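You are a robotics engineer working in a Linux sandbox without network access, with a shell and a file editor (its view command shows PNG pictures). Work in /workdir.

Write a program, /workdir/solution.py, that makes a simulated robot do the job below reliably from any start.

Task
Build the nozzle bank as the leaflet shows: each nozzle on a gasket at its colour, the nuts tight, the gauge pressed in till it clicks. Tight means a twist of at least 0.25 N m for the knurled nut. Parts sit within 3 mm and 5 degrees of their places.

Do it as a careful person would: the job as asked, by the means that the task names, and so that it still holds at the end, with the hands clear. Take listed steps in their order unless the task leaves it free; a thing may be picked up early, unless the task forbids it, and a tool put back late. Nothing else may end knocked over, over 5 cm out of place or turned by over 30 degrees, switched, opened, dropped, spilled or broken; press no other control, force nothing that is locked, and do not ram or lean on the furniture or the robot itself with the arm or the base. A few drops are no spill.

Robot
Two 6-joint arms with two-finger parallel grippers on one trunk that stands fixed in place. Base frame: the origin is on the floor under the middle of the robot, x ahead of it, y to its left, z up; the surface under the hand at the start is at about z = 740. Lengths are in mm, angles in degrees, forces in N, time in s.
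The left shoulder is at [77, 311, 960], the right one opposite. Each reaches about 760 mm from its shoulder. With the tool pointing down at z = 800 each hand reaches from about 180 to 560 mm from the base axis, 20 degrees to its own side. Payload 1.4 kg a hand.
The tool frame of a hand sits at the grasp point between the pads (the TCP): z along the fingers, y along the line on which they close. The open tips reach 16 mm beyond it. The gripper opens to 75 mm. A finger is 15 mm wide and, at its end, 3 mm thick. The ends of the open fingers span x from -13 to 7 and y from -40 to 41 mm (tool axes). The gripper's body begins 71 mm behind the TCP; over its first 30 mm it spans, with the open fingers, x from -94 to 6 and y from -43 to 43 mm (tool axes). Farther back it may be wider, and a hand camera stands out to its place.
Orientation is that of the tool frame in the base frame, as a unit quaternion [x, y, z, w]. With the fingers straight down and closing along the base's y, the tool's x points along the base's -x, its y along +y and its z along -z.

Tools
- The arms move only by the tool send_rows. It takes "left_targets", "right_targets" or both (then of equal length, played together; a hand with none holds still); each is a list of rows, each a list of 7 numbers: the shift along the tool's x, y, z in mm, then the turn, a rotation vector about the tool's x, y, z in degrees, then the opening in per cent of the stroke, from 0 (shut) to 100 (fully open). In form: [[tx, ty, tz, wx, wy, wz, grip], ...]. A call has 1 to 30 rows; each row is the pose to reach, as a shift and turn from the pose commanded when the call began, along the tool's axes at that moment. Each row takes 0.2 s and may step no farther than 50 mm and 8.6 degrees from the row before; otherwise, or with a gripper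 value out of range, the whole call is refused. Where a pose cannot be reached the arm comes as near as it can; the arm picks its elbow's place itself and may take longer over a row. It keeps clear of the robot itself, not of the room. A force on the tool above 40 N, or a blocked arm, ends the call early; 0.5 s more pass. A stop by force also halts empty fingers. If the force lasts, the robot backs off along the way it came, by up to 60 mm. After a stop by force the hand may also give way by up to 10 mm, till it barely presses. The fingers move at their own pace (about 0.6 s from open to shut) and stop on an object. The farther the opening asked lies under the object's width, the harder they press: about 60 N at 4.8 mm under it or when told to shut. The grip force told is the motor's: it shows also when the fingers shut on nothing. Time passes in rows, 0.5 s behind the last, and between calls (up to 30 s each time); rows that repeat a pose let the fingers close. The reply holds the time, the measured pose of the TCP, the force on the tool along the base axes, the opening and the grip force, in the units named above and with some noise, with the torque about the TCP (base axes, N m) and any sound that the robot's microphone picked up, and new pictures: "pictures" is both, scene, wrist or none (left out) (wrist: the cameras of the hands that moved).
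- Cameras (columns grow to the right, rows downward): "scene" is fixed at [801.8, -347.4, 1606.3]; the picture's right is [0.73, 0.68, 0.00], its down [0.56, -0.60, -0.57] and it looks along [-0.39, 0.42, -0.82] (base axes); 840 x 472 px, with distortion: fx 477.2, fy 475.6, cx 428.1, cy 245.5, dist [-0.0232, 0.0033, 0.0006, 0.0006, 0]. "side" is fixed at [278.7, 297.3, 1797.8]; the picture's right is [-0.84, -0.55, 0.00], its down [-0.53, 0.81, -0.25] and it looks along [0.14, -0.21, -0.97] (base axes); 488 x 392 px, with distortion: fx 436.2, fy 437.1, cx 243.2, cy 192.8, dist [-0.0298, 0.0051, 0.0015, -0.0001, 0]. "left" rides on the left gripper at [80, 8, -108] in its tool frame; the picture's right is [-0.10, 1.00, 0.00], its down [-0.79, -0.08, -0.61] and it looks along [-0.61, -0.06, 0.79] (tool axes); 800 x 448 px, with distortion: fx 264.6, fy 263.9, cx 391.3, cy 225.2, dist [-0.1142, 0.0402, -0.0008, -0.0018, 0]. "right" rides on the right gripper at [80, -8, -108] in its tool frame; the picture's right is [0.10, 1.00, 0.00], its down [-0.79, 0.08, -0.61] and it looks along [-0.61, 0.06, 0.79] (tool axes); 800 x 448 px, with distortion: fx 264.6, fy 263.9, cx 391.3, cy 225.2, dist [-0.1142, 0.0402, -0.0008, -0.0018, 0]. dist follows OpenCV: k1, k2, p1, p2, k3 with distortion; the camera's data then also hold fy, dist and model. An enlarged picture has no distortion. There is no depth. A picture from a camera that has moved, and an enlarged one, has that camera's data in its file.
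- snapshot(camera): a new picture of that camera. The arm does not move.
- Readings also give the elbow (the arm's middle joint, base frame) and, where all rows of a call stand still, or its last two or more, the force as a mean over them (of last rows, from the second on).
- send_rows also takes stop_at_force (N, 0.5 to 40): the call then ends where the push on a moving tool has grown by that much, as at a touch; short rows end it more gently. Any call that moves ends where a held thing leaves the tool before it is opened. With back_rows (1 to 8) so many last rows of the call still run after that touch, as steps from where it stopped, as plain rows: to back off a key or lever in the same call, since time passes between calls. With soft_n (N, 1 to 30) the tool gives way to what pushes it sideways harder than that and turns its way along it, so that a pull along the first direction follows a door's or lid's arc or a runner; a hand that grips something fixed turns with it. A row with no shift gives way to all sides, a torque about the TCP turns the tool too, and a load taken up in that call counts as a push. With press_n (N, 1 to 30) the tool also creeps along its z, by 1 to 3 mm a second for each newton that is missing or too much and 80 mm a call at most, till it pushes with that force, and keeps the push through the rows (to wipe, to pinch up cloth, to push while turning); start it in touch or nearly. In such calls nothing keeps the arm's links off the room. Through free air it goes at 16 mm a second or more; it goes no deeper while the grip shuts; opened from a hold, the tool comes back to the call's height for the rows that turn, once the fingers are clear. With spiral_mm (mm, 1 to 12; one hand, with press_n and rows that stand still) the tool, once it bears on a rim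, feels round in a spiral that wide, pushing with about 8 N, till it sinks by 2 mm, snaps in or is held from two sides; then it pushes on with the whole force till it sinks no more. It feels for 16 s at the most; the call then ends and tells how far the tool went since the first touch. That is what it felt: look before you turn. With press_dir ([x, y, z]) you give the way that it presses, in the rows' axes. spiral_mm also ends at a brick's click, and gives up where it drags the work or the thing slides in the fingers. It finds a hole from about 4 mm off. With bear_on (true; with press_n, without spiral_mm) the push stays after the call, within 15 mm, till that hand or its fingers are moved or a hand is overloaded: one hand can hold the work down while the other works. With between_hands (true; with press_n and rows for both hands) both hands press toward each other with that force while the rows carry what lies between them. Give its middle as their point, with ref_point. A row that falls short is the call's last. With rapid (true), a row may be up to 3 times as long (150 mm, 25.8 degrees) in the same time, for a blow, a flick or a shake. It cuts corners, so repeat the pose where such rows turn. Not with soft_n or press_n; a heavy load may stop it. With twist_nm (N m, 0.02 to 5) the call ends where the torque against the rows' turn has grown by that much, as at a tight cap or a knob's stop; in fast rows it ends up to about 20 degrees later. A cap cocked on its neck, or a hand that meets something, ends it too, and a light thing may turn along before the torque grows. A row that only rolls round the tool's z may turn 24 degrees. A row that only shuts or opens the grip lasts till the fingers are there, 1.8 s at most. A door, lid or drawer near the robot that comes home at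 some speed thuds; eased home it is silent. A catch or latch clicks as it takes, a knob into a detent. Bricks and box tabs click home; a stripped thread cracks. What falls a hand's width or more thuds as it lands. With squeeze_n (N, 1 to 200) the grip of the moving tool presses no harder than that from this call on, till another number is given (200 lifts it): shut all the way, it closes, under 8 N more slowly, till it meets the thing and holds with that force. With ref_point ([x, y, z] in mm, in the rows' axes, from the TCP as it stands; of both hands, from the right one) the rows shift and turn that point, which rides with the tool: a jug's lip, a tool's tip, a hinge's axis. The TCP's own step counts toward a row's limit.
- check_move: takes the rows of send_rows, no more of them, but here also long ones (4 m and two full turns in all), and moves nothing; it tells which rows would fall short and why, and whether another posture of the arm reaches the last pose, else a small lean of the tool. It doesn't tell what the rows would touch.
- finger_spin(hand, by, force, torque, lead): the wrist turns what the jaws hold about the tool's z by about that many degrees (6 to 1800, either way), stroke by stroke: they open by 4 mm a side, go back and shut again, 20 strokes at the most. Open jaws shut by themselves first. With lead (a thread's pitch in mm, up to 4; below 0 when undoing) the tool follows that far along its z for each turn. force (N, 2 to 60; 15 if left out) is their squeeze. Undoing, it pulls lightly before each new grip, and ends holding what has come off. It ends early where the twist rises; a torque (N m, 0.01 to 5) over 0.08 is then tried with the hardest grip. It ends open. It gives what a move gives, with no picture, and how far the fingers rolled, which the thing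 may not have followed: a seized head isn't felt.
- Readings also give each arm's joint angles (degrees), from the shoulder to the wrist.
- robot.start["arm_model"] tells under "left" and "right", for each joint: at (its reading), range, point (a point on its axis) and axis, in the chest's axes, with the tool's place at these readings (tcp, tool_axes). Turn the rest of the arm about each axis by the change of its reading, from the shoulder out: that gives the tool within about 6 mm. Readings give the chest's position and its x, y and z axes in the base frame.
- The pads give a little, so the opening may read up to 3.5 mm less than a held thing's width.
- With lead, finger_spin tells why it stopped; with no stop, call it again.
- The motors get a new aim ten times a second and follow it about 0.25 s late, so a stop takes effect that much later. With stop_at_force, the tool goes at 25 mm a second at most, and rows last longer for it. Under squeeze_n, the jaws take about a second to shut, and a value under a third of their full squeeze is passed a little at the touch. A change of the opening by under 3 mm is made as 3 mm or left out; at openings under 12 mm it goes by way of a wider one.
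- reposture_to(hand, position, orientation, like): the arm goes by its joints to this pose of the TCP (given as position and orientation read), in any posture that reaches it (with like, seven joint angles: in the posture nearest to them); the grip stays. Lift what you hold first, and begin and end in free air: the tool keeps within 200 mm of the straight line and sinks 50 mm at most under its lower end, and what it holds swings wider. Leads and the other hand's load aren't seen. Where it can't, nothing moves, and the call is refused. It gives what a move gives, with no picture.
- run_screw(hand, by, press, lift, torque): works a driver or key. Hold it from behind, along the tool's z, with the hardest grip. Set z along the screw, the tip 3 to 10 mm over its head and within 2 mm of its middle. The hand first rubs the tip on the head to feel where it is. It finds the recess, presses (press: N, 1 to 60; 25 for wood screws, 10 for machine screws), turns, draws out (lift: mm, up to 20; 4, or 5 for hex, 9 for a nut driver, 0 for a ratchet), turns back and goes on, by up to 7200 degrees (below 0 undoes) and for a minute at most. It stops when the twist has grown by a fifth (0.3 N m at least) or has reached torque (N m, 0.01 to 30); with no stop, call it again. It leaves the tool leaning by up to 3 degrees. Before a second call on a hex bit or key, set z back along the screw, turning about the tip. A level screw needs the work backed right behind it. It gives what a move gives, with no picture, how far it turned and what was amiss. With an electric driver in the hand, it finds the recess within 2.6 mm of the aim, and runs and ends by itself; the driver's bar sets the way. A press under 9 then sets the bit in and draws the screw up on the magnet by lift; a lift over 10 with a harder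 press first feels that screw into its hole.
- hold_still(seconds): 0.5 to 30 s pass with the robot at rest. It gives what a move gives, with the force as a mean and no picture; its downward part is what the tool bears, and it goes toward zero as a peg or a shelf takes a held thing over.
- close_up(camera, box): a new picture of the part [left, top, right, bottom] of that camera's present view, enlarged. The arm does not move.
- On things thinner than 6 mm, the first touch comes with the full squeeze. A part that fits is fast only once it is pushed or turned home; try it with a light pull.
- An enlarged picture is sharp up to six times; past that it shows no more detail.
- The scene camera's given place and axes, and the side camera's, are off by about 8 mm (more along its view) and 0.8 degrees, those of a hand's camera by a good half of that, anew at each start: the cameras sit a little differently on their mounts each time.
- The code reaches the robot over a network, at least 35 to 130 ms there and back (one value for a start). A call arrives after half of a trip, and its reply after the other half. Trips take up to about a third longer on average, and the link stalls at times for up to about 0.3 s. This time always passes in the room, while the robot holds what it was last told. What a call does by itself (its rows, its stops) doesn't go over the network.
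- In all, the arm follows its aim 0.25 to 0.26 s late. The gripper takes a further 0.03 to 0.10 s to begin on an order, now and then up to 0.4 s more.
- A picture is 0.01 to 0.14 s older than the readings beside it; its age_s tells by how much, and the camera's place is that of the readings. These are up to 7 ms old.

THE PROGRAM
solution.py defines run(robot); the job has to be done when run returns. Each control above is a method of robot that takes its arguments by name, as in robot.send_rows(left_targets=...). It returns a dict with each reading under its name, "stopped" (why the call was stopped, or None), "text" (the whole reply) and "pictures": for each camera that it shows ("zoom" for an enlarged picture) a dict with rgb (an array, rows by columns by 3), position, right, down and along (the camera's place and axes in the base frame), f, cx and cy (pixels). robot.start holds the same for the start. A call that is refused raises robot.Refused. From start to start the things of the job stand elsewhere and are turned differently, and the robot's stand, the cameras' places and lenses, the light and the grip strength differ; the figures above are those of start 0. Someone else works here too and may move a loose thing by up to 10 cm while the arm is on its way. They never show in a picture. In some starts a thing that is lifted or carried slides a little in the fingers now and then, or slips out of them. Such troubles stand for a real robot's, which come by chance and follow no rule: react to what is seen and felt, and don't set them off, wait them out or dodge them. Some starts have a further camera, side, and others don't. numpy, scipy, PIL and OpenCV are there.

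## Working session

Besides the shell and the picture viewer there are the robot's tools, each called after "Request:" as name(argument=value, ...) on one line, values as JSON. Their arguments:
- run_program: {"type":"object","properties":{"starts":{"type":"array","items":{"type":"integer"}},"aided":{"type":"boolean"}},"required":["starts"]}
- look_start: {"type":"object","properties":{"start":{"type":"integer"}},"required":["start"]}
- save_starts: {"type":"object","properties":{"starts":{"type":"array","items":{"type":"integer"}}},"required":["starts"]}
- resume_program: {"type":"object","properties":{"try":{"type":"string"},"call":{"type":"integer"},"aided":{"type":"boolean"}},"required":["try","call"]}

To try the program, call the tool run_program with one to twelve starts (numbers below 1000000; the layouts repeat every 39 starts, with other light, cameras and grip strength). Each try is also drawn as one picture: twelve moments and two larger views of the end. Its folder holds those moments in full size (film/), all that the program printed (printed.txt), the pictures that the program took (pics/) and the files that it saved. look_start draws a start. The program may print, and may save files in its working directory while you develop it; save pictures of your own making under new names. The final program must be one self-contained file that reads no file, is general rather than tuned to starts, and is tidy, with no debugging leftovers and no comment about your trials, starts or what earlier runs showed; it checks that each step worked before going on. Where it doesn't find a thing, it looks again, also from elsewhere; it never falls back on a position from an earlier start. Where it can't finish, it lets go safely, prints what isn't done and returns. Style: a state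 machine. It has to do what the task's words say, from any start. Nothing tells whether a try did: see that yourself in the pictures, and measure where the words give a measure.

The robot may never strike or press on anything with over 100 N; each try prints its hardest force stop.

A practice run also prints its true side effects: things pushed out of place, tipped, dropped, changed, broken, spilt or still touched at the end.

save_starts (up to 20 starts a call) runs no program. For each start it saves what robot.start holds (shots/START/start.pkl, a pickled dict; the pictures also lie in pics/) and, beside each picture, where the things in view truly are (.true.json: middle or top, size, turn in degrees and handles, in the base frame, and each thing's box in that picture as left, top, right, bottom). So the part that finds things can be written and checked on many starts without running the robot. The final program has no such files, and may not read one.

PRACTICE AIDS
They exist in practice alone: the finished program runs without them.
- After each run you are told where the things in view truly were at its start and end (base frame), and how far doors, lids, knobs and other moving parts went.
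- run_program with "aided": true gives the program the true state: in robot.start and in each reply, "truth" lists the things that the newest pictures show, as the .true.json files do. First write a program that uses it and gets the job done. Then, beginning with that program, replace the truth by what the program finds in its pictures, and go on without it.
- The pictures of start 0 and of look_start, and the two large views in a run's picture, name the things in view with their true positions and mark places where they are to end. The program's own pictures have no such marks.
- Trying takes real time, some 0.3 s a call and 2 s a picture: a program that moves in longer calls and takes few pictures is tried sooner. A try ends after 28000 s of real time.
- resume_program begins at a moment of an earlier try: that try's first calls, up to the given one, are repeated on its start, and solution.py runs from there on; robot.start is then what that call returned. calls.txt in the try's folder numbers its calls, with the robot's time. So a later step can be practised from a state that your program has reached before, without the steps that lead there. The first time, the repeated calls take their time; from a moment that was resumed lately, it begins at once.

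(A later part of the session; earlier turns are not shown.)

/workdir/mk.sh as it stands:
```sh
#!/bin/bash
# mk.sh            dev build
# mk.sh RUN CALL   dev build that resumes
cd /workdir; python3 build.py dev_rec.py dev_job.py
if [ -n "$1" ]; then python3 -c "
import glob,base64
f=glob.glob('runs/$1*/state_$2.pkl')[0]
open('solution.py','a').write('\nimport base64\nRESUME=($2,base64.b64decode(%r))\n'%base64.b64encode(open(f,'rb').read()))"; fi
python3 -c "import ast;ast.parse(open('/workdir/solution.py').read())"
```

```bash
cd /workdir; cat src/h_skills.py
```

```text
# ---------------------------------------------------------------------------- skills

# Where a hand looks from, for the left arm: x, y, z, yaw, tilt and opening.
SURVEY = [(330, 330, 950, -5, 0, 75), (280, 250, 915, -20, -20, 50), (400, 440, 900, 5, 5, 30),
          (520, 380, 920, -10, 22, 70), (470, 260, 900, -40, 25, 60), (330, 90, 890, -50, -10, 40),
          (420, 60, 900, -20, 20, 75), (330, -40, 890, -20, 12, 55), (310, 200, 890, 35, -8, 35)]
SURVEY_SHIFTS = [(0, 0, 0, 0, 0, 0), (-15, 45, 0, 25, -8, 0), (15, -25, 5, -25, 4, 0)]
PARK = (270, 460, 980, 35, 0)
BLOCK_WEIGHT = 15.0
NUT_PITCH, NUT_DOWN = 2.0, 41.5      # the thread's lead, and the height of a nut that is screwed down
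SNUG, TIGHT = 0.27, 0.40             # torque readings, which include some 0.1 N m of the wrist's friction
CORNERS = grid([-1, 1], [-1, 1], [-1, 1])


class Lost(Setback):
    """A thing is not where it was thought to be."""


class Hand:
    """What one arm can do at the bench."""

    def __init__(self, arm, world):
        self.arm, self.world, self.parked = arm, world, False

    def go(self, tool):
        links, reached = self.arm.solve(tool)
        if not reached:
            raise Setback(f"the {self.arm.name} arm does not reach that far")
        self.parked = False
        self.world.travel(self.arm, links)

    def post(self, x, y, z, yaw, tilt):
        return Pose([x, self.arm.side * y, z], tool_axes(self.arm.side * yaw, tilt))

    def park(self):
        if not self.parked:
            self.go(self.post(*PARK))
            self.parked = True

    # Looking.

    def survey(self, round_number):
        """Views of this arm's side of the bench; the first ones also calibrate the arm."""
        shots = []
        for *place, opening in np.add(SURVEY, SURVEY_SHIFTS[round_number % len(SURVEY_SHIFTS)]):
            tool = self.post(*place)
            if self.arm.solve(tool)[1] and self.world.clearance(tool, 75) > 12:
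                self.arm.grip = opening / 0.75
                self.go(tool)
                shots.append(self.arm.shoot())
        if len(self.arm.sightings) < 5:
            self.calibrate(shots)
        return [self.arm.view_of(shot) for shot in shots]

    def calibrate(self, shots):
        arm, board = self.arm, self.world.board.pose
        arm.find_mount(shots)
        for shot in shots:
            view, count = arm.view_of(shot), len(arm.sightings)
            spread = np.array([15, 15, 10, 3, 3, 4]) * (1 if count == 0 else 0.4 if count < 3 else 0.2)
            matcher = Matcher([Sight(view, STOCKED_BOARD, [(BEAM, Pose())])], view.camera.p)
            fit = matcher.find([board], spread, 500 if count else 2500, 3)
            if fit.score > 0.55 and fit.shown > (0.15 if count else 0.5):
                arm.calibrate(shot, board @ fit.pose.inverse() @ view.camera, fit.information)
        if len(arm.sightings) < 5:
            raise Lost(f"the {arm.name} camera has not found the board")

    def covers(self, thing):
        held = self.arm.held
        return self.world.covers([thing]) + ([(held.shape, self.arm.tool @ held.in_hand)] if held else [])

    def find_block(self, views):
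        block = self.world.block
        matcher = Matcher([Sight(view, BLOCK, self.covers(block)) for view in views])
        lean = 0.25 if block.pose.tilt < 1.5 else 2
        fit = matcher.find([block.pose], [2.5, 2.5, 1.5, lean, lean, 1])
        if fit.score < FOUND - 0.07:
            raise Lost("the block is not where it was")
        self.world.place_block(fit.pose)

    def find_loose(self, part):
        """Looks at a loose part once more."""
        matcher = Matcher([Sight(self.arm.look().crop(part.middle, 50), part.shape, self.covers(part))])
        lean = 1.5 if self.world.at_rest(part.shape, part.pose) else 6
        spin = 6 * (20 < part.pose.tilt < 160)
        fit = matcher.find([part.pose], [4, 4, 0.25 * lean + 0.5, lean, lean, spin])
        if fit.score < FOUND:
            raise Lost(f"the {part.name} is not where it was")
        rest = self.world.at_rest(part.shape, fit.pose)
        part.pose = matcher.refine(rest, rest, np.array([3, 3, 0.1, 0.1, 0.1, spin])).pose if rest else fit.pose

    def find_in_hand(self, view):
        """Finds where the held thing sits in the fingers now, and tells whether it did."""
        thing = self.arm.held
        sight = Sight(view.within(self.arm.tool), thing.shape)
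        pivot = thing.in_hand(GRIPS[thing.shape].point)
        guesses = [thing.in_hand.moved(np.r_[0, 0, 0, roll * Y], pivot) for roll in (0, -18, 18)]
        fit = Matcher([sight], pivot).find(guesses, [3, 0.5, 3, 2, 7, 2], 600, 3)
        if fit.score > FOUND - 0.07:
            thing.in_hand = fit.pose
        return fit.score > FOUND - 0.07

    def look_closely(self, *places):
        """A view and an enlarged one of some places on or over the block."""
        wide = self.arm.look()
        return wide, self.arm.zoom(np.vstack([place + 25 * CORNERS for place in places]))

    def inspect(self, port, suspects):
        """Notes which of the suspects, the lowest first, sit on a port as they should."""
        block = self.world.block
        for part in suspects:
            part.port, part.pose = port, part.pose if part.port else Seat(port, part.shape).pose(block)
        middle = Seat(port, NUT).pose(block, 62).p
        wide, close = self.look_closely(middle)
        self.find_block([wide, close.crop(middle, 60)])
        for part in reversed(suspects):
            covered = part.shape is GASKET and any(other.port for other in suspects[1:])
            if not covered and not self.sits(part, close):
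                part.port, part.pose, part.fast = None, None, False

    def sits(self, part, view):
        """Whether the view shows a part on its port, level and at the right height."""
        block, seat = self.world.block, Seat(part.port, part.shape)
        matcher = Matcher([Sight(view.crop(part.middle, 42, 4), part.shape, self.covers(part))])
        guess = seat.pose(block, 44.5 if part.shape is NUT else None)
        fit = matcher.find([guess], [0.15, 0.15, 3, 1.5, 1.5, 0])
        off = seat.pose(block).inverse() @ fit.pose
        low, high = {GASKET: (-1.8, 6), NUT: (-9, 3.5), GAUGE: (-3.5, 6)}.get(part.shape, (-3, 3.5))
        if fit.score < FOUND or norm(off.p[:2]) > 2 or off.tilt > 6 or not low < off.p[2] < high:
            return False
        height = seat.height + off.p[2]
        part.pose = seat.pose(block, np.clip(height, NUT_DOWN, seat.height) if part.shape is NUT else None)
        part.fast &= height < (NUT_DOWN if part.shape is NUT else seat.height) + 3.3
        return True

    # Taking and letting go.

    def tool_for(self, pose, like):
        """The tool pose, close to another, that has the held thing stand at a pose."""
        in_hand = self.arm.held.in_hand
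        axes = swing(like.R @ in_hand.axis, pose.axis) @ like.R
        return Pose(pose.p - axes @ in_hand.p, axes)

    def holding(self):
        held = self.arm.held
        return bool(held) and self.arm.grip == 0 and -4 < self.arm.opening - GRIPS[held.shape].width < 3.5

    def check_hold(self):
        if not self.holding():
            raise Lost(f"the {self.arm.held.name} is not in the fingers")

    def reach_round(self, thing, tool):
        """Brings the open fingers round a thing, after a last look at it."""
        arm, grip, planned = self.arm, GRIPS[thing.shape], thing.pose
        arm.grip = grip.opening / 0.75
        self.go(tool.shifted(-LOOK_BACK * tool.axis))
        if thing.shape is BLOCK or thing.port:
            self.find_block([arm.look()])
        else:
            self.find_loose(thing)
        if norm(thing.pose(grip.point) - planned(grip.point)) > 12 or angle(planned.axis, thing.pose.axis) > 14:
            raise Setback(f"the {thing.name} stands a little differently")
        axes = swing(planned.axis, thing.pose.axis) @ tool.R
        tool = Pose(thing.pose(grip.point) - axes @ grip.pad, axes)
        for _ in range(3):
            arm.settle(tool.shifted(-grip.above * tool.axis), -12 * tool.axis, 1.1, grip.pad)
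            arm.slide(tool, 4)
            miss = tool.inverse()(arm.tool(grip.pad)) - grip.pad
            if (abs(miss) < [3, 3.5, 3.5 + 0.2 * grip.give]).all():
                return tool
        raise Lost(f"the fingers do not get round the {thing.name}")

    def take(self, thing, tool):
        arm, grip = self.arm, GRIPS[thing.shape]
        self.reach_round(thing, tool)
        arm.set_opening(0, squeeze_n=grip.squeeze)
        in_hand = arm.tool.inverse() @ thing.pose
        thing.in_hand = in_hand.shifted(-in_hand(grip.point)[1] * Y)
        arm.held, thing.port = thing, None
        self.check_hold()

    def pick(self, part, tool):
        self.take(part, tool)
        self.arm.slide(self.arm.tool.shifted(self.world.way_out(part) * Z), 5)
        self.check_hold()

    def let_go(self):
        arm, thing = self.arm, self.arm.held
        pose, thing.in_hand, arm.held, arm.load = arm.tool @ thing.in_hand, None, None, 0.0
        if thing.shape is BLOCK:
            self.world.place_block(pose)
        else:
            thing.pose = pose
        arm.set_opening(GRIPS[thing.shape].opening)

    def step_back(self):
        tool = self.arm.tool
        self.arm.slide(tool.shifted(-LOOK_BACK * tool.axis), 6)

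    def set_down(self, tool):
        """Stands or lays the held part on the bench, with the tool about at that pose."""
        arm, part = self.arm, self.arm.held
        self.go(tool.shifted(22 * Z))
        self.check_hold()
        self.find_in_hand(arm.look().crop((arm.tool @ part.in_hand)(part.shape.middle), 45))
        pose = tool @ part.in_hand
        if pose.tilt < 25:
            upright = self.tool_for(Pose(pose.p), tool)
            tool = upright if arm.solve(upright)[1] and self.world.clearance(upright, arm.opening) > 0 else tool
            pose = tool @ part.in_hand
        arm.slide(tool.shifted(self.world.grounded(part.shape, pose).p - pose.p - 3 * Z), 3, hold=2)
        self.let_go()
        self.step_back()
        tilt = min(part.shape.rests, key=lambda rest: abs(rest - part.pose.tilt))
        part.pose = self.world.rest(part.shape, part.middle, tilt, azimuth(part.pose.axis))
        self.find_loose(part)

    # Work on the block.

    def insert(self, seat, like):
        """Lowers the held part over its guide, and tells whether it is caught there."""
        arm, part, block = self.arm, self.arm.held, self.world.block
        self.go(self.tool_for(seat.pose(block, seat.entry + 16), like))
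        self.check_hold()
        held, place = (arm.tool @ part.in_hand)(part.shape.middle), seat.pose(block).p
        wide, close = self.look_closely(held, place)
        if not self.find_in_hand(close.crop(held, 40, 4)):
            raise Setback(f"the {part.name} does not sit in the fingers as it should")
        self.find_block([wide, close.crop(place, 60)])
        arm.settle(self.tool_for(seat.pose(block, seat.entry + 4), like), 12 * Z, 0.65, part.in_hand.p)
        goal = self.tool_for(seat.pose(block, seat.height + 0.6 * GRIPS[part.shape].give - 1), like)
        arm.slide(goal, 3)
        for radius in (1.5, 2.5):
            if self.height_on_block() > seat.caught:
                circle = goal.shifted(radius * heading(np.arange(0, 721, 60)) * (np.arange(13) < 12)[:, None])
                arm.follow(arm.solve(circle, np.tile(arm.links, (13, 1)))[0])
        return self.height_on_block() <= seat.caught

    def height_on_block(self):
        return (self.world.block.pose.inverse() @ self.arm.tool @ self.arm.held.in_hand).p[2]

    def seat_part(self, seat, like):
        arm, part = self.arm, self.arm.held
        arm.heard = ""
        for _ in range(3):
            if self.insert(seat, like):
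                break
            arm.slide(arm.tool.shifted((seat.entry + 16 - self.height_on_block()) * Z), 5)
        else:
            raise Setback(f"the {part.name} does not go on")
        part.fast = part.shape is GAUGE and self.press()
        self.let_go()
        self.step_back()
        self.check_port(seat.port, part)

    def check_port(self, port, newcomer=None):
        suspects = [part for part in self.world.parts if part.port == port or part is newcomer]
        self.inspect(port, suspects)
        for part in suspects:
            if not part.port:
                raise Lost(f"the {part.name} does not sit on its place")

    def press(self):
        """Pushes the held gauge down, harder and harder, and tells whether it clicked."""
        arm, force = self.arm, 0
        goal = arm.straight(arm.tool.shifted(-3 * Z), 5)[-1]
        while force < 32 and not self.clicked():
            arm.follow([goal] * 5, -np.linspace(force, force + 8, 6)[1:, None] * Z)
            force += 8
        arm.follow([arm.links] * 6, -np.linspace(force, 0, 7)[1:, None] * Z)
        return self.clicked()

    def clicked(self):
        return "snap" in self.arm.heard or "click" in self.arm.heard

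    def swung(self, tool, nut, first, last):
        """Link angles that take the tool round the nut, from one clockwise turn to another."""
        turns = np.linspace(first, last, int(abs(last - first) / 6.6) + 2)[1:]
        path, reached = self.arm.solve(tool.moved(np.outer(turns, np.r_[0, 0, 0, -Z]), nut.pose.p))
        if not reached.all():
            raise Setback(f"the {self.arm.name} arm has no room to turn the nut")
        return path

    def stroke(self, nut, span, squeeze):
        """Turns the nut piece by piece till it resists; tells the angle and the last torque."""
        arm = self.arm
        arm.set_opening(0, squeeze_n=squeeze)
        if abs(arm.opening - GRIPS[NUT].width) > 3:
            raise Setback("the fingers have missed the nut")
        start, turned = arm.tool, 0.0
        for end in np.linspace(20, span, int(span / 55) + 2):
            arm.follow(self.swung(start, nut, turned, end), -3 * Z)
            turned, torque = end, arm.reply[f"{arm.name}_moment"][2]
            if torque > SNUG:
                break
        arm.set_opening(GRIPS[NUT].opening)
        return turned, torque

    def tighten(self, nut, tool, span):
        """Screws a nut down stroke by stroke, till a fresh, firm grip no longer turns it."""
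        arm, block, seat = self.arm, self.world.block, Seat(nut.port, NUT)
        tool, torque = self.reach_round(nut, tool), 0.0
        for count in range(int(1500 / span) + 4):
            turned, torque = self.stroke(nut, span, 35 if torque > SNUG or count * span > 1300 else 24)
            nut.fast = turned < 25 and torque > TIGHT
            if nut.fast:
                break
            sunk = min(turned * NUT_PITCH / 360, (nut.pose.p - seat.pose(block, NUT_DOWN).p)[2])
            nut.pose, tool = nut.pose.shifted(-sunk * Z), tool.shifted(-sunk * Z)
            back = self.swung(tool.shifted(6 * Z), nut, turned, 0)
            arm.follow([*back, *arm.straight(tool, 3.5, back[-1])], learn=True)
        self.step_back()
        self.check_port(nut.port)
        if not nut.fast:
            raise Setback("the nut has not come tight")

    # The block.

    def raised(self, height):
        """Where to lift the held block to: drawn in, where there is room, to keep the elbow bent."""
        arm, block = self.arm, self.arm.held
        start, draws = arm.tool, np.array([0, 15, 30, 50, 75, 105])
        rise = height - (start @ block.in_hand).p[2]
        tools = start.shifted(rise * Z + np.outer(draws, unit((arm.base - start.p) * [1, 1, 0])))
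        links, reached = arm.solve(tools, np.tile(arm.links, (len(draws), 1)))
        ways = [(start.shifted(np.outer(np.linspace(0.2, 1, 9), end - start.p)) @ block.in_hand)(BLOCK.hull) for end in tools.p]
        free = np.array([self.world.room(way, self.world.loose() + [self.world.board]).min() > 6 for way in ways])
        return tools[np.argmax(100 * reached + 40 * (free | (draws == 0)) + links[:, 2].clip(0, 34) - 0.03 * draws)]

    def lift_block(self, height):
        arm = self.arm
        goal, arm.load = self.raised(height), BLOCK_WEIGHT
        path = np.vstack([[arm.links] * 6, arm.straight(goal, 4)])
        arm.follow(path, (np.arange(1, len(path) + 1) / 6 - 1).clip(None, 0)[:, None] * arm.load * Z)
        self.check_hold()
        self.find_in_hand(arm.look())
        arm.load += np.clip(0.2 * (goal.p - arm.tool.p)[2], 0, 5)

    def carry_block(self, station, like, height):
        self.arm.slide(self.tool_for(station.shifted((height - TABLE_Z) * Z), like), 10)
        self.check_hold()
        self.find_in_hand(self.arm.look())
        upright = self.tool_for(station, like)
        self.lower_block(upright if self.arm.solve(upright)[1] else like)

    def lower_block(self, tool):
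        """Lowers the block, and hands its weight over to the bench before letting go."""
        arm = self.arm
        path = arm.straight(tool.shifted(-3 * Z), 4)
        shares = np.r_[np.zeros(len(path)), np.linspace(0, 1, 8)]
        arm.follow([*path, *[path[-1]] * 8], -shares[:, None] * arm.load * Z)
        self.let_go()
        self.step_back()
        block = self.world.block
        self.world.place_block(self.world.grounded(BLOCK, level(*block.pose.p, block.pose.yaw)))
        self.find_block([arm.look()])

    def put_down_here(self):
        """Lowers whatever is held straight down, till it rests on something, and lets go."""
        arm, thing = self.arm, self.arm.held
        tool = arm.tool.shifted(-self.world.way_down(thing, arm.tool @ thing.in_hand) * Z)
        if thing.shape is BLOCK:
            return self.lower_block(tool)
        arm.slide(tool, 4)
        self.let_go()
        self.step_back()
```

```bash
cd /workdir; cat src/i_job.py dev_rec.py dev_job.py build.py t9.py st.py devlib.py
```

```text
# ---------------------------------------------------------------------------- the job

MOST_SETBACKS, MOST_IN_A_ROW = 40, 7


class Job:
    """The state machine. Each state is a method that returns the next one, or None at the end."""

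    def __init__(self, robot):
        self.robot, self.arms = robot, [Arm(robot, name) for name in ("left", "right")]
        self.world = self.planner = self.hand = self.part = self.seat = self.transfer = self.station = None
        self.hands, self.surveys, self.setbacks = [], 0, Counter()
        self.lost = self.inspected = False

    def run(self):
        state = self.find_bench
        while state:
            try:
                state = state()
            except (Setback, self.robot.Refused) as setback:
                print(f"Setback: {setback}")
                state = self.after(setback, state)
        undone = self.undone()
        print("Not done: " + "; ".join(undone) if undone else "The nozzle bank is built.")

    def after(self, setback, state):
        """The state that follows a setback. Setbacks are counted by what was still undone."""
        stage = len(self.undone())
        self.setbacks[stage] += 1
        self.lost |= isinstance(setback, Lost) or self.setbacks[stage] % 3 == 0
        self.inspected = False
        if self.setbacks[stage] > MOST_IN_A_ROW + 3:
            return None
        return self.recover if self.world else self.find_bench

    def out_of_tries(self):
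        return self.setbacks[len(self.undone())] >= MOST_IN_A_ROW or sum(self.setbacks.values()) >= MOST_SETBACKS

    def steps(self):
        """The leaflet's steps that are still to do, in its order: what to do, with which parts, where."""
        world = self.world
        ports = sorted(PORT_X, key=lambda port: -world.block.pose([PORT_X[port], 0, 0])[1])
        wanted = [(world.gaskets, port) for port in ports]
        wanted += [([nozzle for nozzle in world.nozzles if nozzle.shape is NOZZLES[port]], port) for port in ports]
        wanted += [(world.nuts, port) for port in ports]
        steps = [("put on", parts, port) for parts, port in wanted if not any(p.port == port for p in parts)]
        steps += [("tighten", world.nuts, port) for port in ports if not any(n.port == port and n.fast for n in world.nuts)]
        return steps + [("press in", [world.gauge], "gauge")] * (not world.gauge.fast)

    def undone(self):
        if not self.world or self.world.block.pose is None:
            return ["find the block, and all that follows"]
        return [f"{action} the {parts[0].name} at the {port} port" for action, parts, port in self.steps()]

    def use(self, arm):
        """The hand of that arm, with the other one out of its way."""
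        for hand in self.hands:
            if hand.arm is not arm:
                self.hand = hand
                hand.park()
        self.hand = self.hands[self.arms.index(arm)]
        return self.hand

    # States.

    def find_bench(self):
        cameras = [name for name in ("scene", "side") if name in self.robot.start["pictures"]]
        camera = cameras[sum(self.setbacks.values()) % len(cameras)]
        reply = self.robot.snapshot(camera=camera) if self.setbacks else self.robot.start
        fit = find_board(View.of(reply["pictures"][camera]))
        if fit.score < FOUND:
            raise Lost(f"the {camera} camera does not show the board")
        self.set_up(level(*fit.pose.p[:2], BOARD_Z, fit.pose.yaw))
        return self.survey

    def set_up(self, board):
        self.world = World(board)
        self.planner = Planner(self.world, self.arms)
        self.hands = [Hand(arm, self.world) for arm in self.arms]

    def survey(self):
        """Looks over the whole bench for the block and the loose parts."""
        world = self.world
        self.surveys += 1
        search = Search(world, [view for arm in self.arms for view in self.use(arm).survey(self.surveys - 1)])
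        search.beam()
        fit = search.block()
        if fit.score < FOUND - 0.07:
            raise Lost("the block is nowhere to be seen")
        world.place_block(fit.pose)
        loose = [part for part in world.parts if not part.port]
        for part in loose:
            part.pose = None
        search.parts(loose)
        self.lost = False
        return self.inspect if self.surveys > 1 and self.planner.block_is_handy() else self.choose

    def inspect(self):
        """Looks at every port that has parts on it, or that a missing part may have landed on."""
        world = self.world
        for port in (*PORT_X, "gauge"):
            seated = [part for part in world.parts if part.port == port]
            due = [parts for _, parts, place in self.steps() if place == port][:1]
            strays = [part for parts in due for part in parts if part.pose is None][:1]
            view = (seated or strays) and self.planner.lookout(port)
            if view:
                hand = self.use(view[0])
                hand.arm.grip = GRIPS[NUT].opening / 0.75
                hand.go(view[1])
                hand.inspect(port, [part for part in world.parts if part in seated + strays])
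                if not all(part.port for part in seated):
                    raise Lost(f"a part has left the {port} port")
        self.inspected = True
        return self.choose

    def choose(self):
        """Picks the next step in the leaflet's order."""
        steps = self.steps()
        if not steps:
            return self.finish if self.inspected else self.inspect
        self.inspected = False
        if not self.planner.block_is_handy():
            return self.clear_station
        action, parts, port = steps[0]
        there = [part for part in parts if part.port == port]
        self.seat = Seat(port, parts[0].shape)
        self.part = max(there or [p for p in parts if p in self.world.loose()], key=lambda p: p.middle[1], default=None)
        if not self.part:
            raise Lost(f"no {parts[0].name} has been found")
        return self.tighten if action == "tighten" else self.plan

    def clear_station(self):
        """Finds a place in easy reach for the block; parts that are in the way there go first."""
        for station, blockers in self.planner.stations():
            self.station, self.transfer = station, self.planner.block_transfer(station)
            if self.transfer and not blockers:
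                return self.fetch_block
            if self.transfer:
                self.part, self.seat = blockers[0], None
                self.transfer = self.planner.next_transfer(self.part, None, [Thing("station", BLOCK, station)])
            if self.transfer:
                return self.pick
        raise Lost("there is no way to fetch the block")

    def fetch_block(self):
        hand, height = self.use(self.transfer.arm), self.planner.carry_height(self.station)
        hand.take(self.world.block, self.transfer.take)
        hand.lift_block(height)
        hand.carry_block(self.station, self.transfer.put, height)
        return self.choose

    def plan(self):
        self.transfer = self.planner.next_transfer(self.part, self.seat)
        if not self.transfer:
            raise Lost(f"there is no way to take the {self.part.name}")
        return self.pick

    def pick(self):
        self.use(self.transfer.arm).pick(self.part, self.transfer.take)
        return self.fit if self.transfer.seat else self.set_down

    def set_down(self):
        self.hand.set_down(self.transfer.put)
        return self.choose

    def fit(self):
        self.hand.seat_part(self.seat, self.transfer.put)
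        return self.choose

    def tighten(self):
        stroke = self.planner.spin(self.part)
        if not stroke:
            raise Lost("there is no room to turn the nut")
        self.use(stroke[0]).tighten(self.part, *stroke[1:])
        return self.choose

    def recover(self):
        """Frees the hand that was at work, without dropping anything."""
        hand, arm = self.hand, self.hand.arm
        if hand.holding():
            tool = arm.held.shape is not BLOCK and not self.setbacks["putting away"] and self.planner.put_away(arm)
            self.setbacks["putting away"] = 1
            if tool:
                arm.back_off(self.world.way_out(arm.held))
                hand.set_down(tool)
            else:
                self.lost = True
                hand.put_down_here()
        else:
            if arm.held:
                self.lost = True
                hand.let_go()
            elif arm.grip == 0:
                arm.set_opening(arm.opening + 13)
            arm.back_off(30 if arm.tool.p[2] < 850 else 2)
        self.setbacks["putting away"] = 0
        return self.finish if self.out_of_tries() else self.survey if self.lost else self.choose

    def finish(self):
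        for self.hand in self.hands:
            self.hand.park()


def run(robot):
    Job(robot).run()
# ---- development recorder
import pickle, time
np.set_printoptions(precision=1,suppress=True,linewidth=220)
class Recorder:
    def __init__(s,robot):
        s._r=robot; s.start=robot.start; s.Refused=robot.Refused; s.log=[]; s.truth=robot.start.get('truth'); s._add('start',{},robot.start)
    def _add(s,name,kw,r):
        d={a:b for a,b in r.items() if a!='pictures'}
        d['pictures']={c:{a:(cv2.imencode('.png',b[...,::-1])[1] if a=='rgb' else b) for a,b in p.items()} for c,p in r.get('pictures',{}).items()}
        d['call']=name; d['kw']=kw; s.log.append(d)
        if r.get('truth'): s.truth=r['truth']
    def __getattr__(s,name):
        def call(**kw):
            try: r=getattr(s._r,name)(**kw)
            except s.Refused as e: s.log.append(dict(call=name,kw=kw,refused=str(e))); raise
            s._add(name,kw,r); return r
        return call
    def save(s): pickle.dump(s.log,open('log.pkl','wb'))
# ---- development hooks
import traceback
def _wrap(cls,name,after=None,before=None):
    f=getattr(cls,name)
    def g(s,*a,**k):
        if before: before(s,*a,**k)
        r=f(s,*a,**k)
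        if after: after(s,r,*a,**k)
        return r
    g.__name__=name; setattr(cls,name,g)
R_=[None]; NOTES=[]
def note(*a):
    t=' '.join(str(x) for x in a); NOTES.append(f"{len(R_[0].log)-1+K0[0]} {t}")
def keep(**k): R_[0].log.append(dict(call='keep',**k)) if 0 else R_[0].log[-1].setdefault('keep',[]).append(k)
NAMES={BLOCK:'block',NUT:'nut',GASKET:'gasket',GAUGE:'gauge',BEAM:'beam',STOCKED_BOARD:'board',**{v:k for k,v in NOZZLES.items()}}
def _cov(cs): return [(NAMES.get(sh) or 2*sh.half,p.p,p.R) for sh,p in cs]
def _view(v):
    d=dict(focal=v.focal,centre=v.centre,dist=v.distortion,cam=(v.camera.p,v.camera.R),covers=_cov(v.covers),rgb=cv2.imencode('.png',v.image.rgb)[1] if v.image.size[0]!=800 else None,size=v.image.size)
    if hasattr(v,'whole'): d['whole']=_view(v.whole)
    return d
def _find(s,r,guesses,spread,*a,**k):
    n=NAMES.get(s.sights[0].shape)
    if QUIET[0] or r.pose is None: return
    note('  fit',n,f'{r.score:.2f} {r.shown:.2f}',r.pose.minus(guesses[0]))
    keep(shape=n,pose=(r.pose.p,r.pose.R),guess=(guesses[0].p,guesses[0].R),score=r.score,spread=spread,sights=[(_view(x.view),_cov(x.covers)) for x in s.sights])
QUIET=[0]
_wrap(Matcher,'find',_find)
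def _q(v):
    def f(*a,**k): QUIET[0]=v
    return f
_wrap(Search,'parts',_q(0),_q(1)); _wrap(Hand,'calibrate',_q(0),_q(1))
_wrap(Arm,'settle',lambda s,r,g,*a,**k: note('  settle',g.minus(s.tool)))
_wrap(Arm,'set_opening',lambda s,r,o,**k: note('  shut',s.opening,s.reply[s.name+'_finger_force']) if o==0 else 0)
_wrap(Hand,'stroke',lambda s,r,nut,span,sq: note('  stroke',sq,np.round(r,2).tolist(),s.arm.tool(GRIPS[NUT].pad)-nut.pose(GRIPS[NUT].point)))
_wrap(Hand,'sits',lambda s,r,p,v: note('  sits',p.name,p.port,r,p.fast))
_wrap(Hand,'press',lambda s,r: note('  press',r,s.height_on_block()))
_wrap(Hand,'lift_block',lambda s,r,h: note('  lifted',h,(s.arm.tool@s.arm.held.in_hand).p,round((s.arm.tool@s.arm.held.in_hand).tilt,1),s.arm.q,s.arm.load))
_wrap(Hand,'insert',lambda s,r,seat,like: note('  insert',seat.port,r,(seat.pose(s.world.block).inverse()@s.arm.tool@s.arm.held.in_hand).p))
_wrap(Hand,'reach_round',lambda s,r,t,tool: note('  round',s.arm.name,t.name,round(180-tool.tilt),s.arm.tool.inverse()(t.pose(GRIPS[t.shape].point))-GRIPS[t.shape].pad))
for _n in ('survey','inspect','fetch_block','pick','set_down','fit','tighten','recover','finish'):
    _wrap(Job,_n,None,lambda s,_n=_n: note(_n.upper(),getattr(getattr(s,'part',0),'name','') if _n!='survey' else ''))
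_wrap(Job,'survey',lambda s,r: note('  missing',[p.name for p in s.world.parts if p.pose is None],[len(a.sightings) for a in s.arms]))
ARMF=('mount','errors','sightings','friction','trim','play','grip','load','q','aim','opening')
def _pk(v): return ('P',np.array(v.p),np.array(v.R)) if isinstance(v,Pose) else v
def _un(v): return Pose(v[1],v[2]) if isinstance(v,tuple) and len(v)==3 and isinstance(v[0],str) else v
def _things(w): return [w.board,w.block,*w.fixtures,*w.parts]
def _save(job):
    st=dict(start={k:ST0[0][k] for k in ('arm_model','chest position')},arms=[{f:_pk(getattr(a,f)) for f in ARMF} for a in job.arms],
            things=[{k:_pk(v) for k,v in vars(t).items() if k!='shape'} for t in _things(job.world)],parked=[h.parked for h in job.hands])
    pickle.dump(st,open(f'state_{len(R_[0].log)-1+K0[0]}.pkl','wb'))
_wrap(Job,'choose',None,_save)
ST0=[None]; K0=[0]
def _resume(robot):
    st=pickle.loads(RESUME[1]); K0[0]=RESUME[0]; robot.start={**robot.start,**st['start']}; ST0[0]=robot.start
    job=Job(robot)
    for a,d in zip(job.arms,st['arms']):
        for f,v in d.items(): setattr(a,f,_un(v))
    def begin():
        job.set_up(_un(st['things'][0]['pose']))
        for t,d in zip(_things(job.world),st['things']):
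            for f,v in d.items(): setattr(t,f,_un(v))
        for h,p in zip(job.hands,st['parked']): h.parked=p
        job.hand=job.hands[0]; job.surveys=1
        return job.choose
    job.find_bench=begin
    return job
_print=print
def print(*a): note('!!',*a); _print(len(R_[0].log)-1+K0[0],*a)
def run(robot):
    robot=R_[0]=Recorder(robot)
    ST0[0]=robot.start
    try: (_resume(robot) if 'RESUME' in globals() else Job(robot)).run()
    except Exception: _print(traceback.format_exc()[-1200:])
    finally: robot.save(); open('notes.txt','w').write('\n'.join(NOTES))
import glob,sys
def source(upto='z'): return ''.join(open(f).read() for f in sorted(glob.glob('/workdir/src/*.py')) if f.split('/')[-1][0]<=upto)
if __name__=='__main__':
    s=source()
    for f in sys.argv[1:]: s+='\n\n'+open(f).read()
    open('/workdir/solution.py','w').write(s); open('/workdir/sol.py','w').write(source())
from devlib import *
class R: pass
def world(s):
    T=truth(s); r=R(); r.start=pickle.load(open(f'shots/{s}/start.pkl','rb')); W=World(board_truth(T)); A=[Arm(r,h) for h in ('left','right')]
    rng=np.random.default_rng(s)
    for t in T:
        n=t['name']; c=np.array(t['centre'],float)
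        if 'block' in n: W.block.pose=level(*c[:2],748,t['yaw'])@Pose([-11,0,0]); continue
        p=[p for p in W.parts if p.name in n and p.pose is None and 'board' not in n]
        if not p: continue
        p=p[0]; h=19 if p.shape is GAUGE else p.shape.middle[2]
        if t['tilt']>45: p.pose=W.rest(p.shape,c,97,rng.uniform(0,360))
        elif t['tilt']>2: p.pose=W.perches(p.shape,c)[-4]
        else: p.pose=Pose(c-h*Z)
    return W,A
def desc(t): return f"{t.arm.name[0]}{180-t.take.tilt:.0f}>{180-t.put.tilt:.0f}:{t.cost:.1f}"
def stage(W,p,t):
    pose=t.put@t.take.inverse()@p.pose; tilt=min(p.shape.rests,key=lambda r:abs(r-pose.tilt)); p.pose=W.rest(p.shape,pose(p.shape.middle),tilt,azimuth(pose.axis))
if __name__=='__main__':
  for s in map(int,sys.argv[1:]):
    W,A=world(s); P=Planner(W,A); t0=time.time(); out=[]
    for st,bl in P.stations():
        t=P.block_transfer(st)
        if t: break
    if not t: out.append('NO BLOCK'); st,bl=P.stations()[0]
    out.append(f"st {st.p[:2]} {st.yaw:.0f} h{P.carry_height(st)-740:.0f} {desc(t) if t else ''} blockers {[p.name for p in bl]}")
    for p in bl:
        t=P.next_transfer(p,None,[Thing('x',BLOCK,st)]); out.append(desc(t) if t else 'NOMOVE')
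        if t: stage(W,p,t)
    W.block.pose=st
    for group in (W.gaskets,W.nozzles,W.nuts,[W.gauge]):
        out.append('|')
        ports=sorted(PORT_X,key=lambda c:-st([PORT_X[c],0,0])[1]) if len(group)>1 else ['socket']
        for port in ports:
            seat=Seat(port,group[0].shape); c=[p for p in group if not p.port and p.pose is not None and (group is not W.nozzles or port in p.name)]
            if not c: out.append('absent'); continue
            p=max(c,key=lambda p:p.middle[1]) ; o=[]
            for k in range(4):
                t=P.next_transfer(p,seat); o.append(desc(t) if t else f'FAIL{p.middle}')
                if not t or t.seat: break
                stage(W,p,t)
            out.append('+'.join(o)); p.port=port; p.pose=seat.pose(W.block)
    print(s,' '.join(out),f'{time.time()-t0:.0f}s',flush=True)
from devlib import *
class FR:
    def __init__(s,st): s.start=st
    class Refused(Exception): pass
def _un(v): return Pose(v[1],v[2]) if isinstance(v,tuple) and len(v)==3 and isinstance(v[0],str) else v
def state(run,k):
    st=pickle.load(open(glob.glob(f'runs/{run}*/state_{k}.pkl')[0],'rb'))
    s0=pickle.load(open('shots/0/start.pkl','rb')); job=Job(FR({**s0,**st['start']}))
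    for a,d in zip(job.arms,st['arms']):
        for f,v in d.items(): setattr(a,f,_un(v))
    job.set_up(_un(st['things'][0]['pose'])); w=job.world
    for t,d in zip([w.board,w.block,*w.fixtures,*w.parts],st['things']):
        for f,v in d.items(): setattr(t,f,_un(v))
    return job
import build,pickle,json,glob,time,sys
open('/workdir/sol.py','w').write(build.source())
from sol import *
import sol
from dv import load
from mont import mont
from lay import truth
np.set_printoptions(precision=2,suppress=True,linewidth=200)
def overlay(m,pose,sc=2,text=None,im=None,col=(255,0,255)):
    m=m.sights[0] if hasattr(m,'sights') else m
    v=m.view
    if im is None: im=cv2.resize(v.image.rgb[...,::-1],None,fx=sc,fy=sc,interpolation=cv2.INTER_CUBIC)
    for u in v.project(m.outline(pose)[0]): cv2.circle(im,tuple(np.round(((u+.5)*sc-.5)*8).astype(int)),9,col,-1,cv2.LINE_AA,3)
    if text: cv2.putText(im,text,(3,13),0,.45,(0,0,0),3); cv2.putText(im,text,(3,13),0,.45,(255,255,255),1)
    return im
def board_truth(T):
    b=[t for t in T if 'board' in t['name']]
    if b: return level(*b[0]['centre'][:2],748,b[0]['yaw']+90)
    g=np.array([t['centre'] for t in T if 'gasket' in t['name']]); g=g[np.argsort(-g[:,1])]; yaw=azimuth(g[0]-g[-1])-90
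    return level(*(g.mean(0)-about(Z,yaw)@np.mean(BoardShape.POSTS,0))[:2],748,yaw)
```

```bash
cd /workdir; ./mk.sh; (timeout 500 python3 t9.py 0 1 2 3 4 5 6 7 > v/o1.txt 2>&1 &) ; timeout 500 python3 t9.py 8 9 10 11 12 13 14 15; cat v/o1.txt
```

```text
8 st [300.  84.] 98 h79 l20>20:1.3 blockers [] | l0>0:0.4 l0>0:0.4 l0>0:0.4 r0>0:0.4 | l0>0:0.0 l0>0:0.0 l0>0:0.0 l0>0:0.0 | l0>0:0.1 r12>12:1.0 r0>0:0.0 r0>18:0.8 | r6>12:1.2 19s
9 st [300.   0.] -90 h77 l24>24:1.7 blockers [] | l0>0:0.4 l0>0:0.4 l0>0:0.7 r0>0:0.4 | l0>0:0.0 l0>0:0.0 l0>0:0.0 l0>0:0.4 | r18>0:0.8 r0>0:0.1 r24>24:2.0 r0>0:0.0 | r6>6:1.4 18s
10 st [308.  84.] 90 h77 l24>24:1.4 blockers [] | l0>0:0.4 l0>0:0.4 l0>0:0.4 r0>0:0.4 | l0>0:0.0 l1>1:0.1+l37>60:5.1 l6>6:0.8 l0>0:0.0 | r24>24:2.6 r0>0:1.2 r0>0:0.0 r0>0:0.1 | r0>0:0.4 27s
11 st [380.  28.] -82 h80 l36>36:1.5 blockers [] | l0>0:0.4 l0>0:0.4 l0>0:0.4 r0>0:0.6 | l0>0:0.0 l0>0:0.0 l0>0:0.3 l18>18:1.5 | l0>0:0.0 r24>24:2.0 r18>18:1.5 r0>0:0.0 | r24>24:2.4 20s
12 st [300.  28.] -90 h77 l24>24:1.3 blockers [] | l0>0:0.4 l0>0:0.4 r0>0:0.4 r0>0:0.4 | l0>0:0.0 l37>60:5.0 l6>6:0.7 l0>0:0.2 | r12>12:2.1 r0>0:0.0 r0>0:0.0 r0>0:0.0 | r18>18:1.9 21s
13 st [300. 140.] -90 h77 l4>4:0.2 blockers [] | l0>0:0.4 l0>0:0.4 l0>0:0.4 l0>0:0.4 | l0>0:0.0 l6>6:0.9 l0>0:0.0 l31>54:6.5+l0>0:0.0 | l12>12:1.4 r18>18:1.5 r0>0:0.0 r0>0:0.0 | l0>0:0.4 22s
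14 st [316.  28.] 98 h77 l24>24:1.2 blockers [] | l0>0:0.4 l0>0:0.4 l0>0:0.4 r0>0:0.4 | l0>0:0.0 l0>0:0.0 l0>0:0.0 l0>0:0.0 | r12>12:1.3 r18>0:0.9 r18>18:1.5 r0>18:0.8 | r0>0:0.5 20s
15 st [292.  84.] -82 h77 l32>32:4.0 blockers [] | l0>0:0.4 l0>0:0.4 r0>0:0.4 r0>0:0.4 | l0>0:0.0 l37>60:4.7 l32>54:8.0+l0>0:0.0 l0>0:0.0 | r18>18:2.0 r0>0:0.2 r0>0:0.7 r0>0:0.0 | l12>12:1.7 22s
0 st [308. -14.] -114 h77 l24>24:1.0 blockers [] | l0>0:0.4 l0>0:0.4 l0>0:0.4 r0>0:0.4 | l0>0:0.1 l0>0:0.1 l0>0:0.1 l6>6:0.6 | r18>0:0.8 r0>0:0.1 r12>12:1.1 r0>0:0.1 | l6>6:1.4 21s
1 st [300. -42.] -90 h80 l12>12:0.5 blockers [] | l0>0:0.4 l0>0:0.4 r0>0:0.4 r0>0:0.4 | l0>0:0.0 l6>6:0.9 l11>11:2.7+l31>54:7.2+l0>0:0.2 l1>1:0.1+l37>60:4.8 | r0>0:0.0 r12>6:0.8 r0>0:0.0 r18>0:0.9 | r0>0:0.5 33s
2 st [308.  42.] 74 h66 r24>24:1.7 blockers [] | l0>0:0.4 l0>0:0.4 r0>0:0.4 r0>0:0.4 | l0>0:0.1 l0>0:0.1 l0>0:0.1 l0>0:0.1 | r18>18:2.9 r0>0:0.2 r0>0:0.1 r6>12:0.8 | r0>0:0.5 20s
3 st [308.  98.] 90 h77 r20>20:1.1 blockers [] | l0>0:0.4 l0>0:0.4 l0>0:0.4 r0>0:0.4 | l0>0:0.0 l0>0:0.0 l6>6:0.6 l0>0:0.0 | l18>0:1.2 l18>18:2.2 r0>0:0.0 r0>0:0.0 | r0>0:0.4 20s
4 st [340.  14.] -98 h77 l36>36:1.5 blockers [] | l0>0:0.4 l0>0:0.4 l0>0:0.7 r0>0:0.4 | l0>0:0.0 l0>0:0.2 l0>0:0.0 l11>11:0.9+l31>54:7.0+l0>0:0.6 | r18>18:1.5 r0>0:0.0 r0>0:0.0 r12>12:1.0 | r18>18:2.1 26s
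5 st [300. -42.] -90 h74 l20>20:0.9 blockers [] | l0>0:0.4 l0>0:0.4 r0>0:0.4 r0>0:0.4 | l0>0:0.0 l0>0:0.0 l0>0:0.2 l18>18:1.6 | r0>0:0.0 r0>0:0.0 r24>24:2.0 r0>0:0.0 | r0>0:0.5 20s
6 st [292. 112.] 98 h77 l12>12:0.7 blockers [] | l0>0:0.6 l0>0:0.4 l0>0:0.4 l0>0:0.4 | l0>0:0.1 l0>0:0.0 l0>0:0.0 l0>0:0.0 | r30>30:3.1 r18>18:1.9 r0>0:0.2 r0>0:0.0 | r0>0:0.5 20s
```

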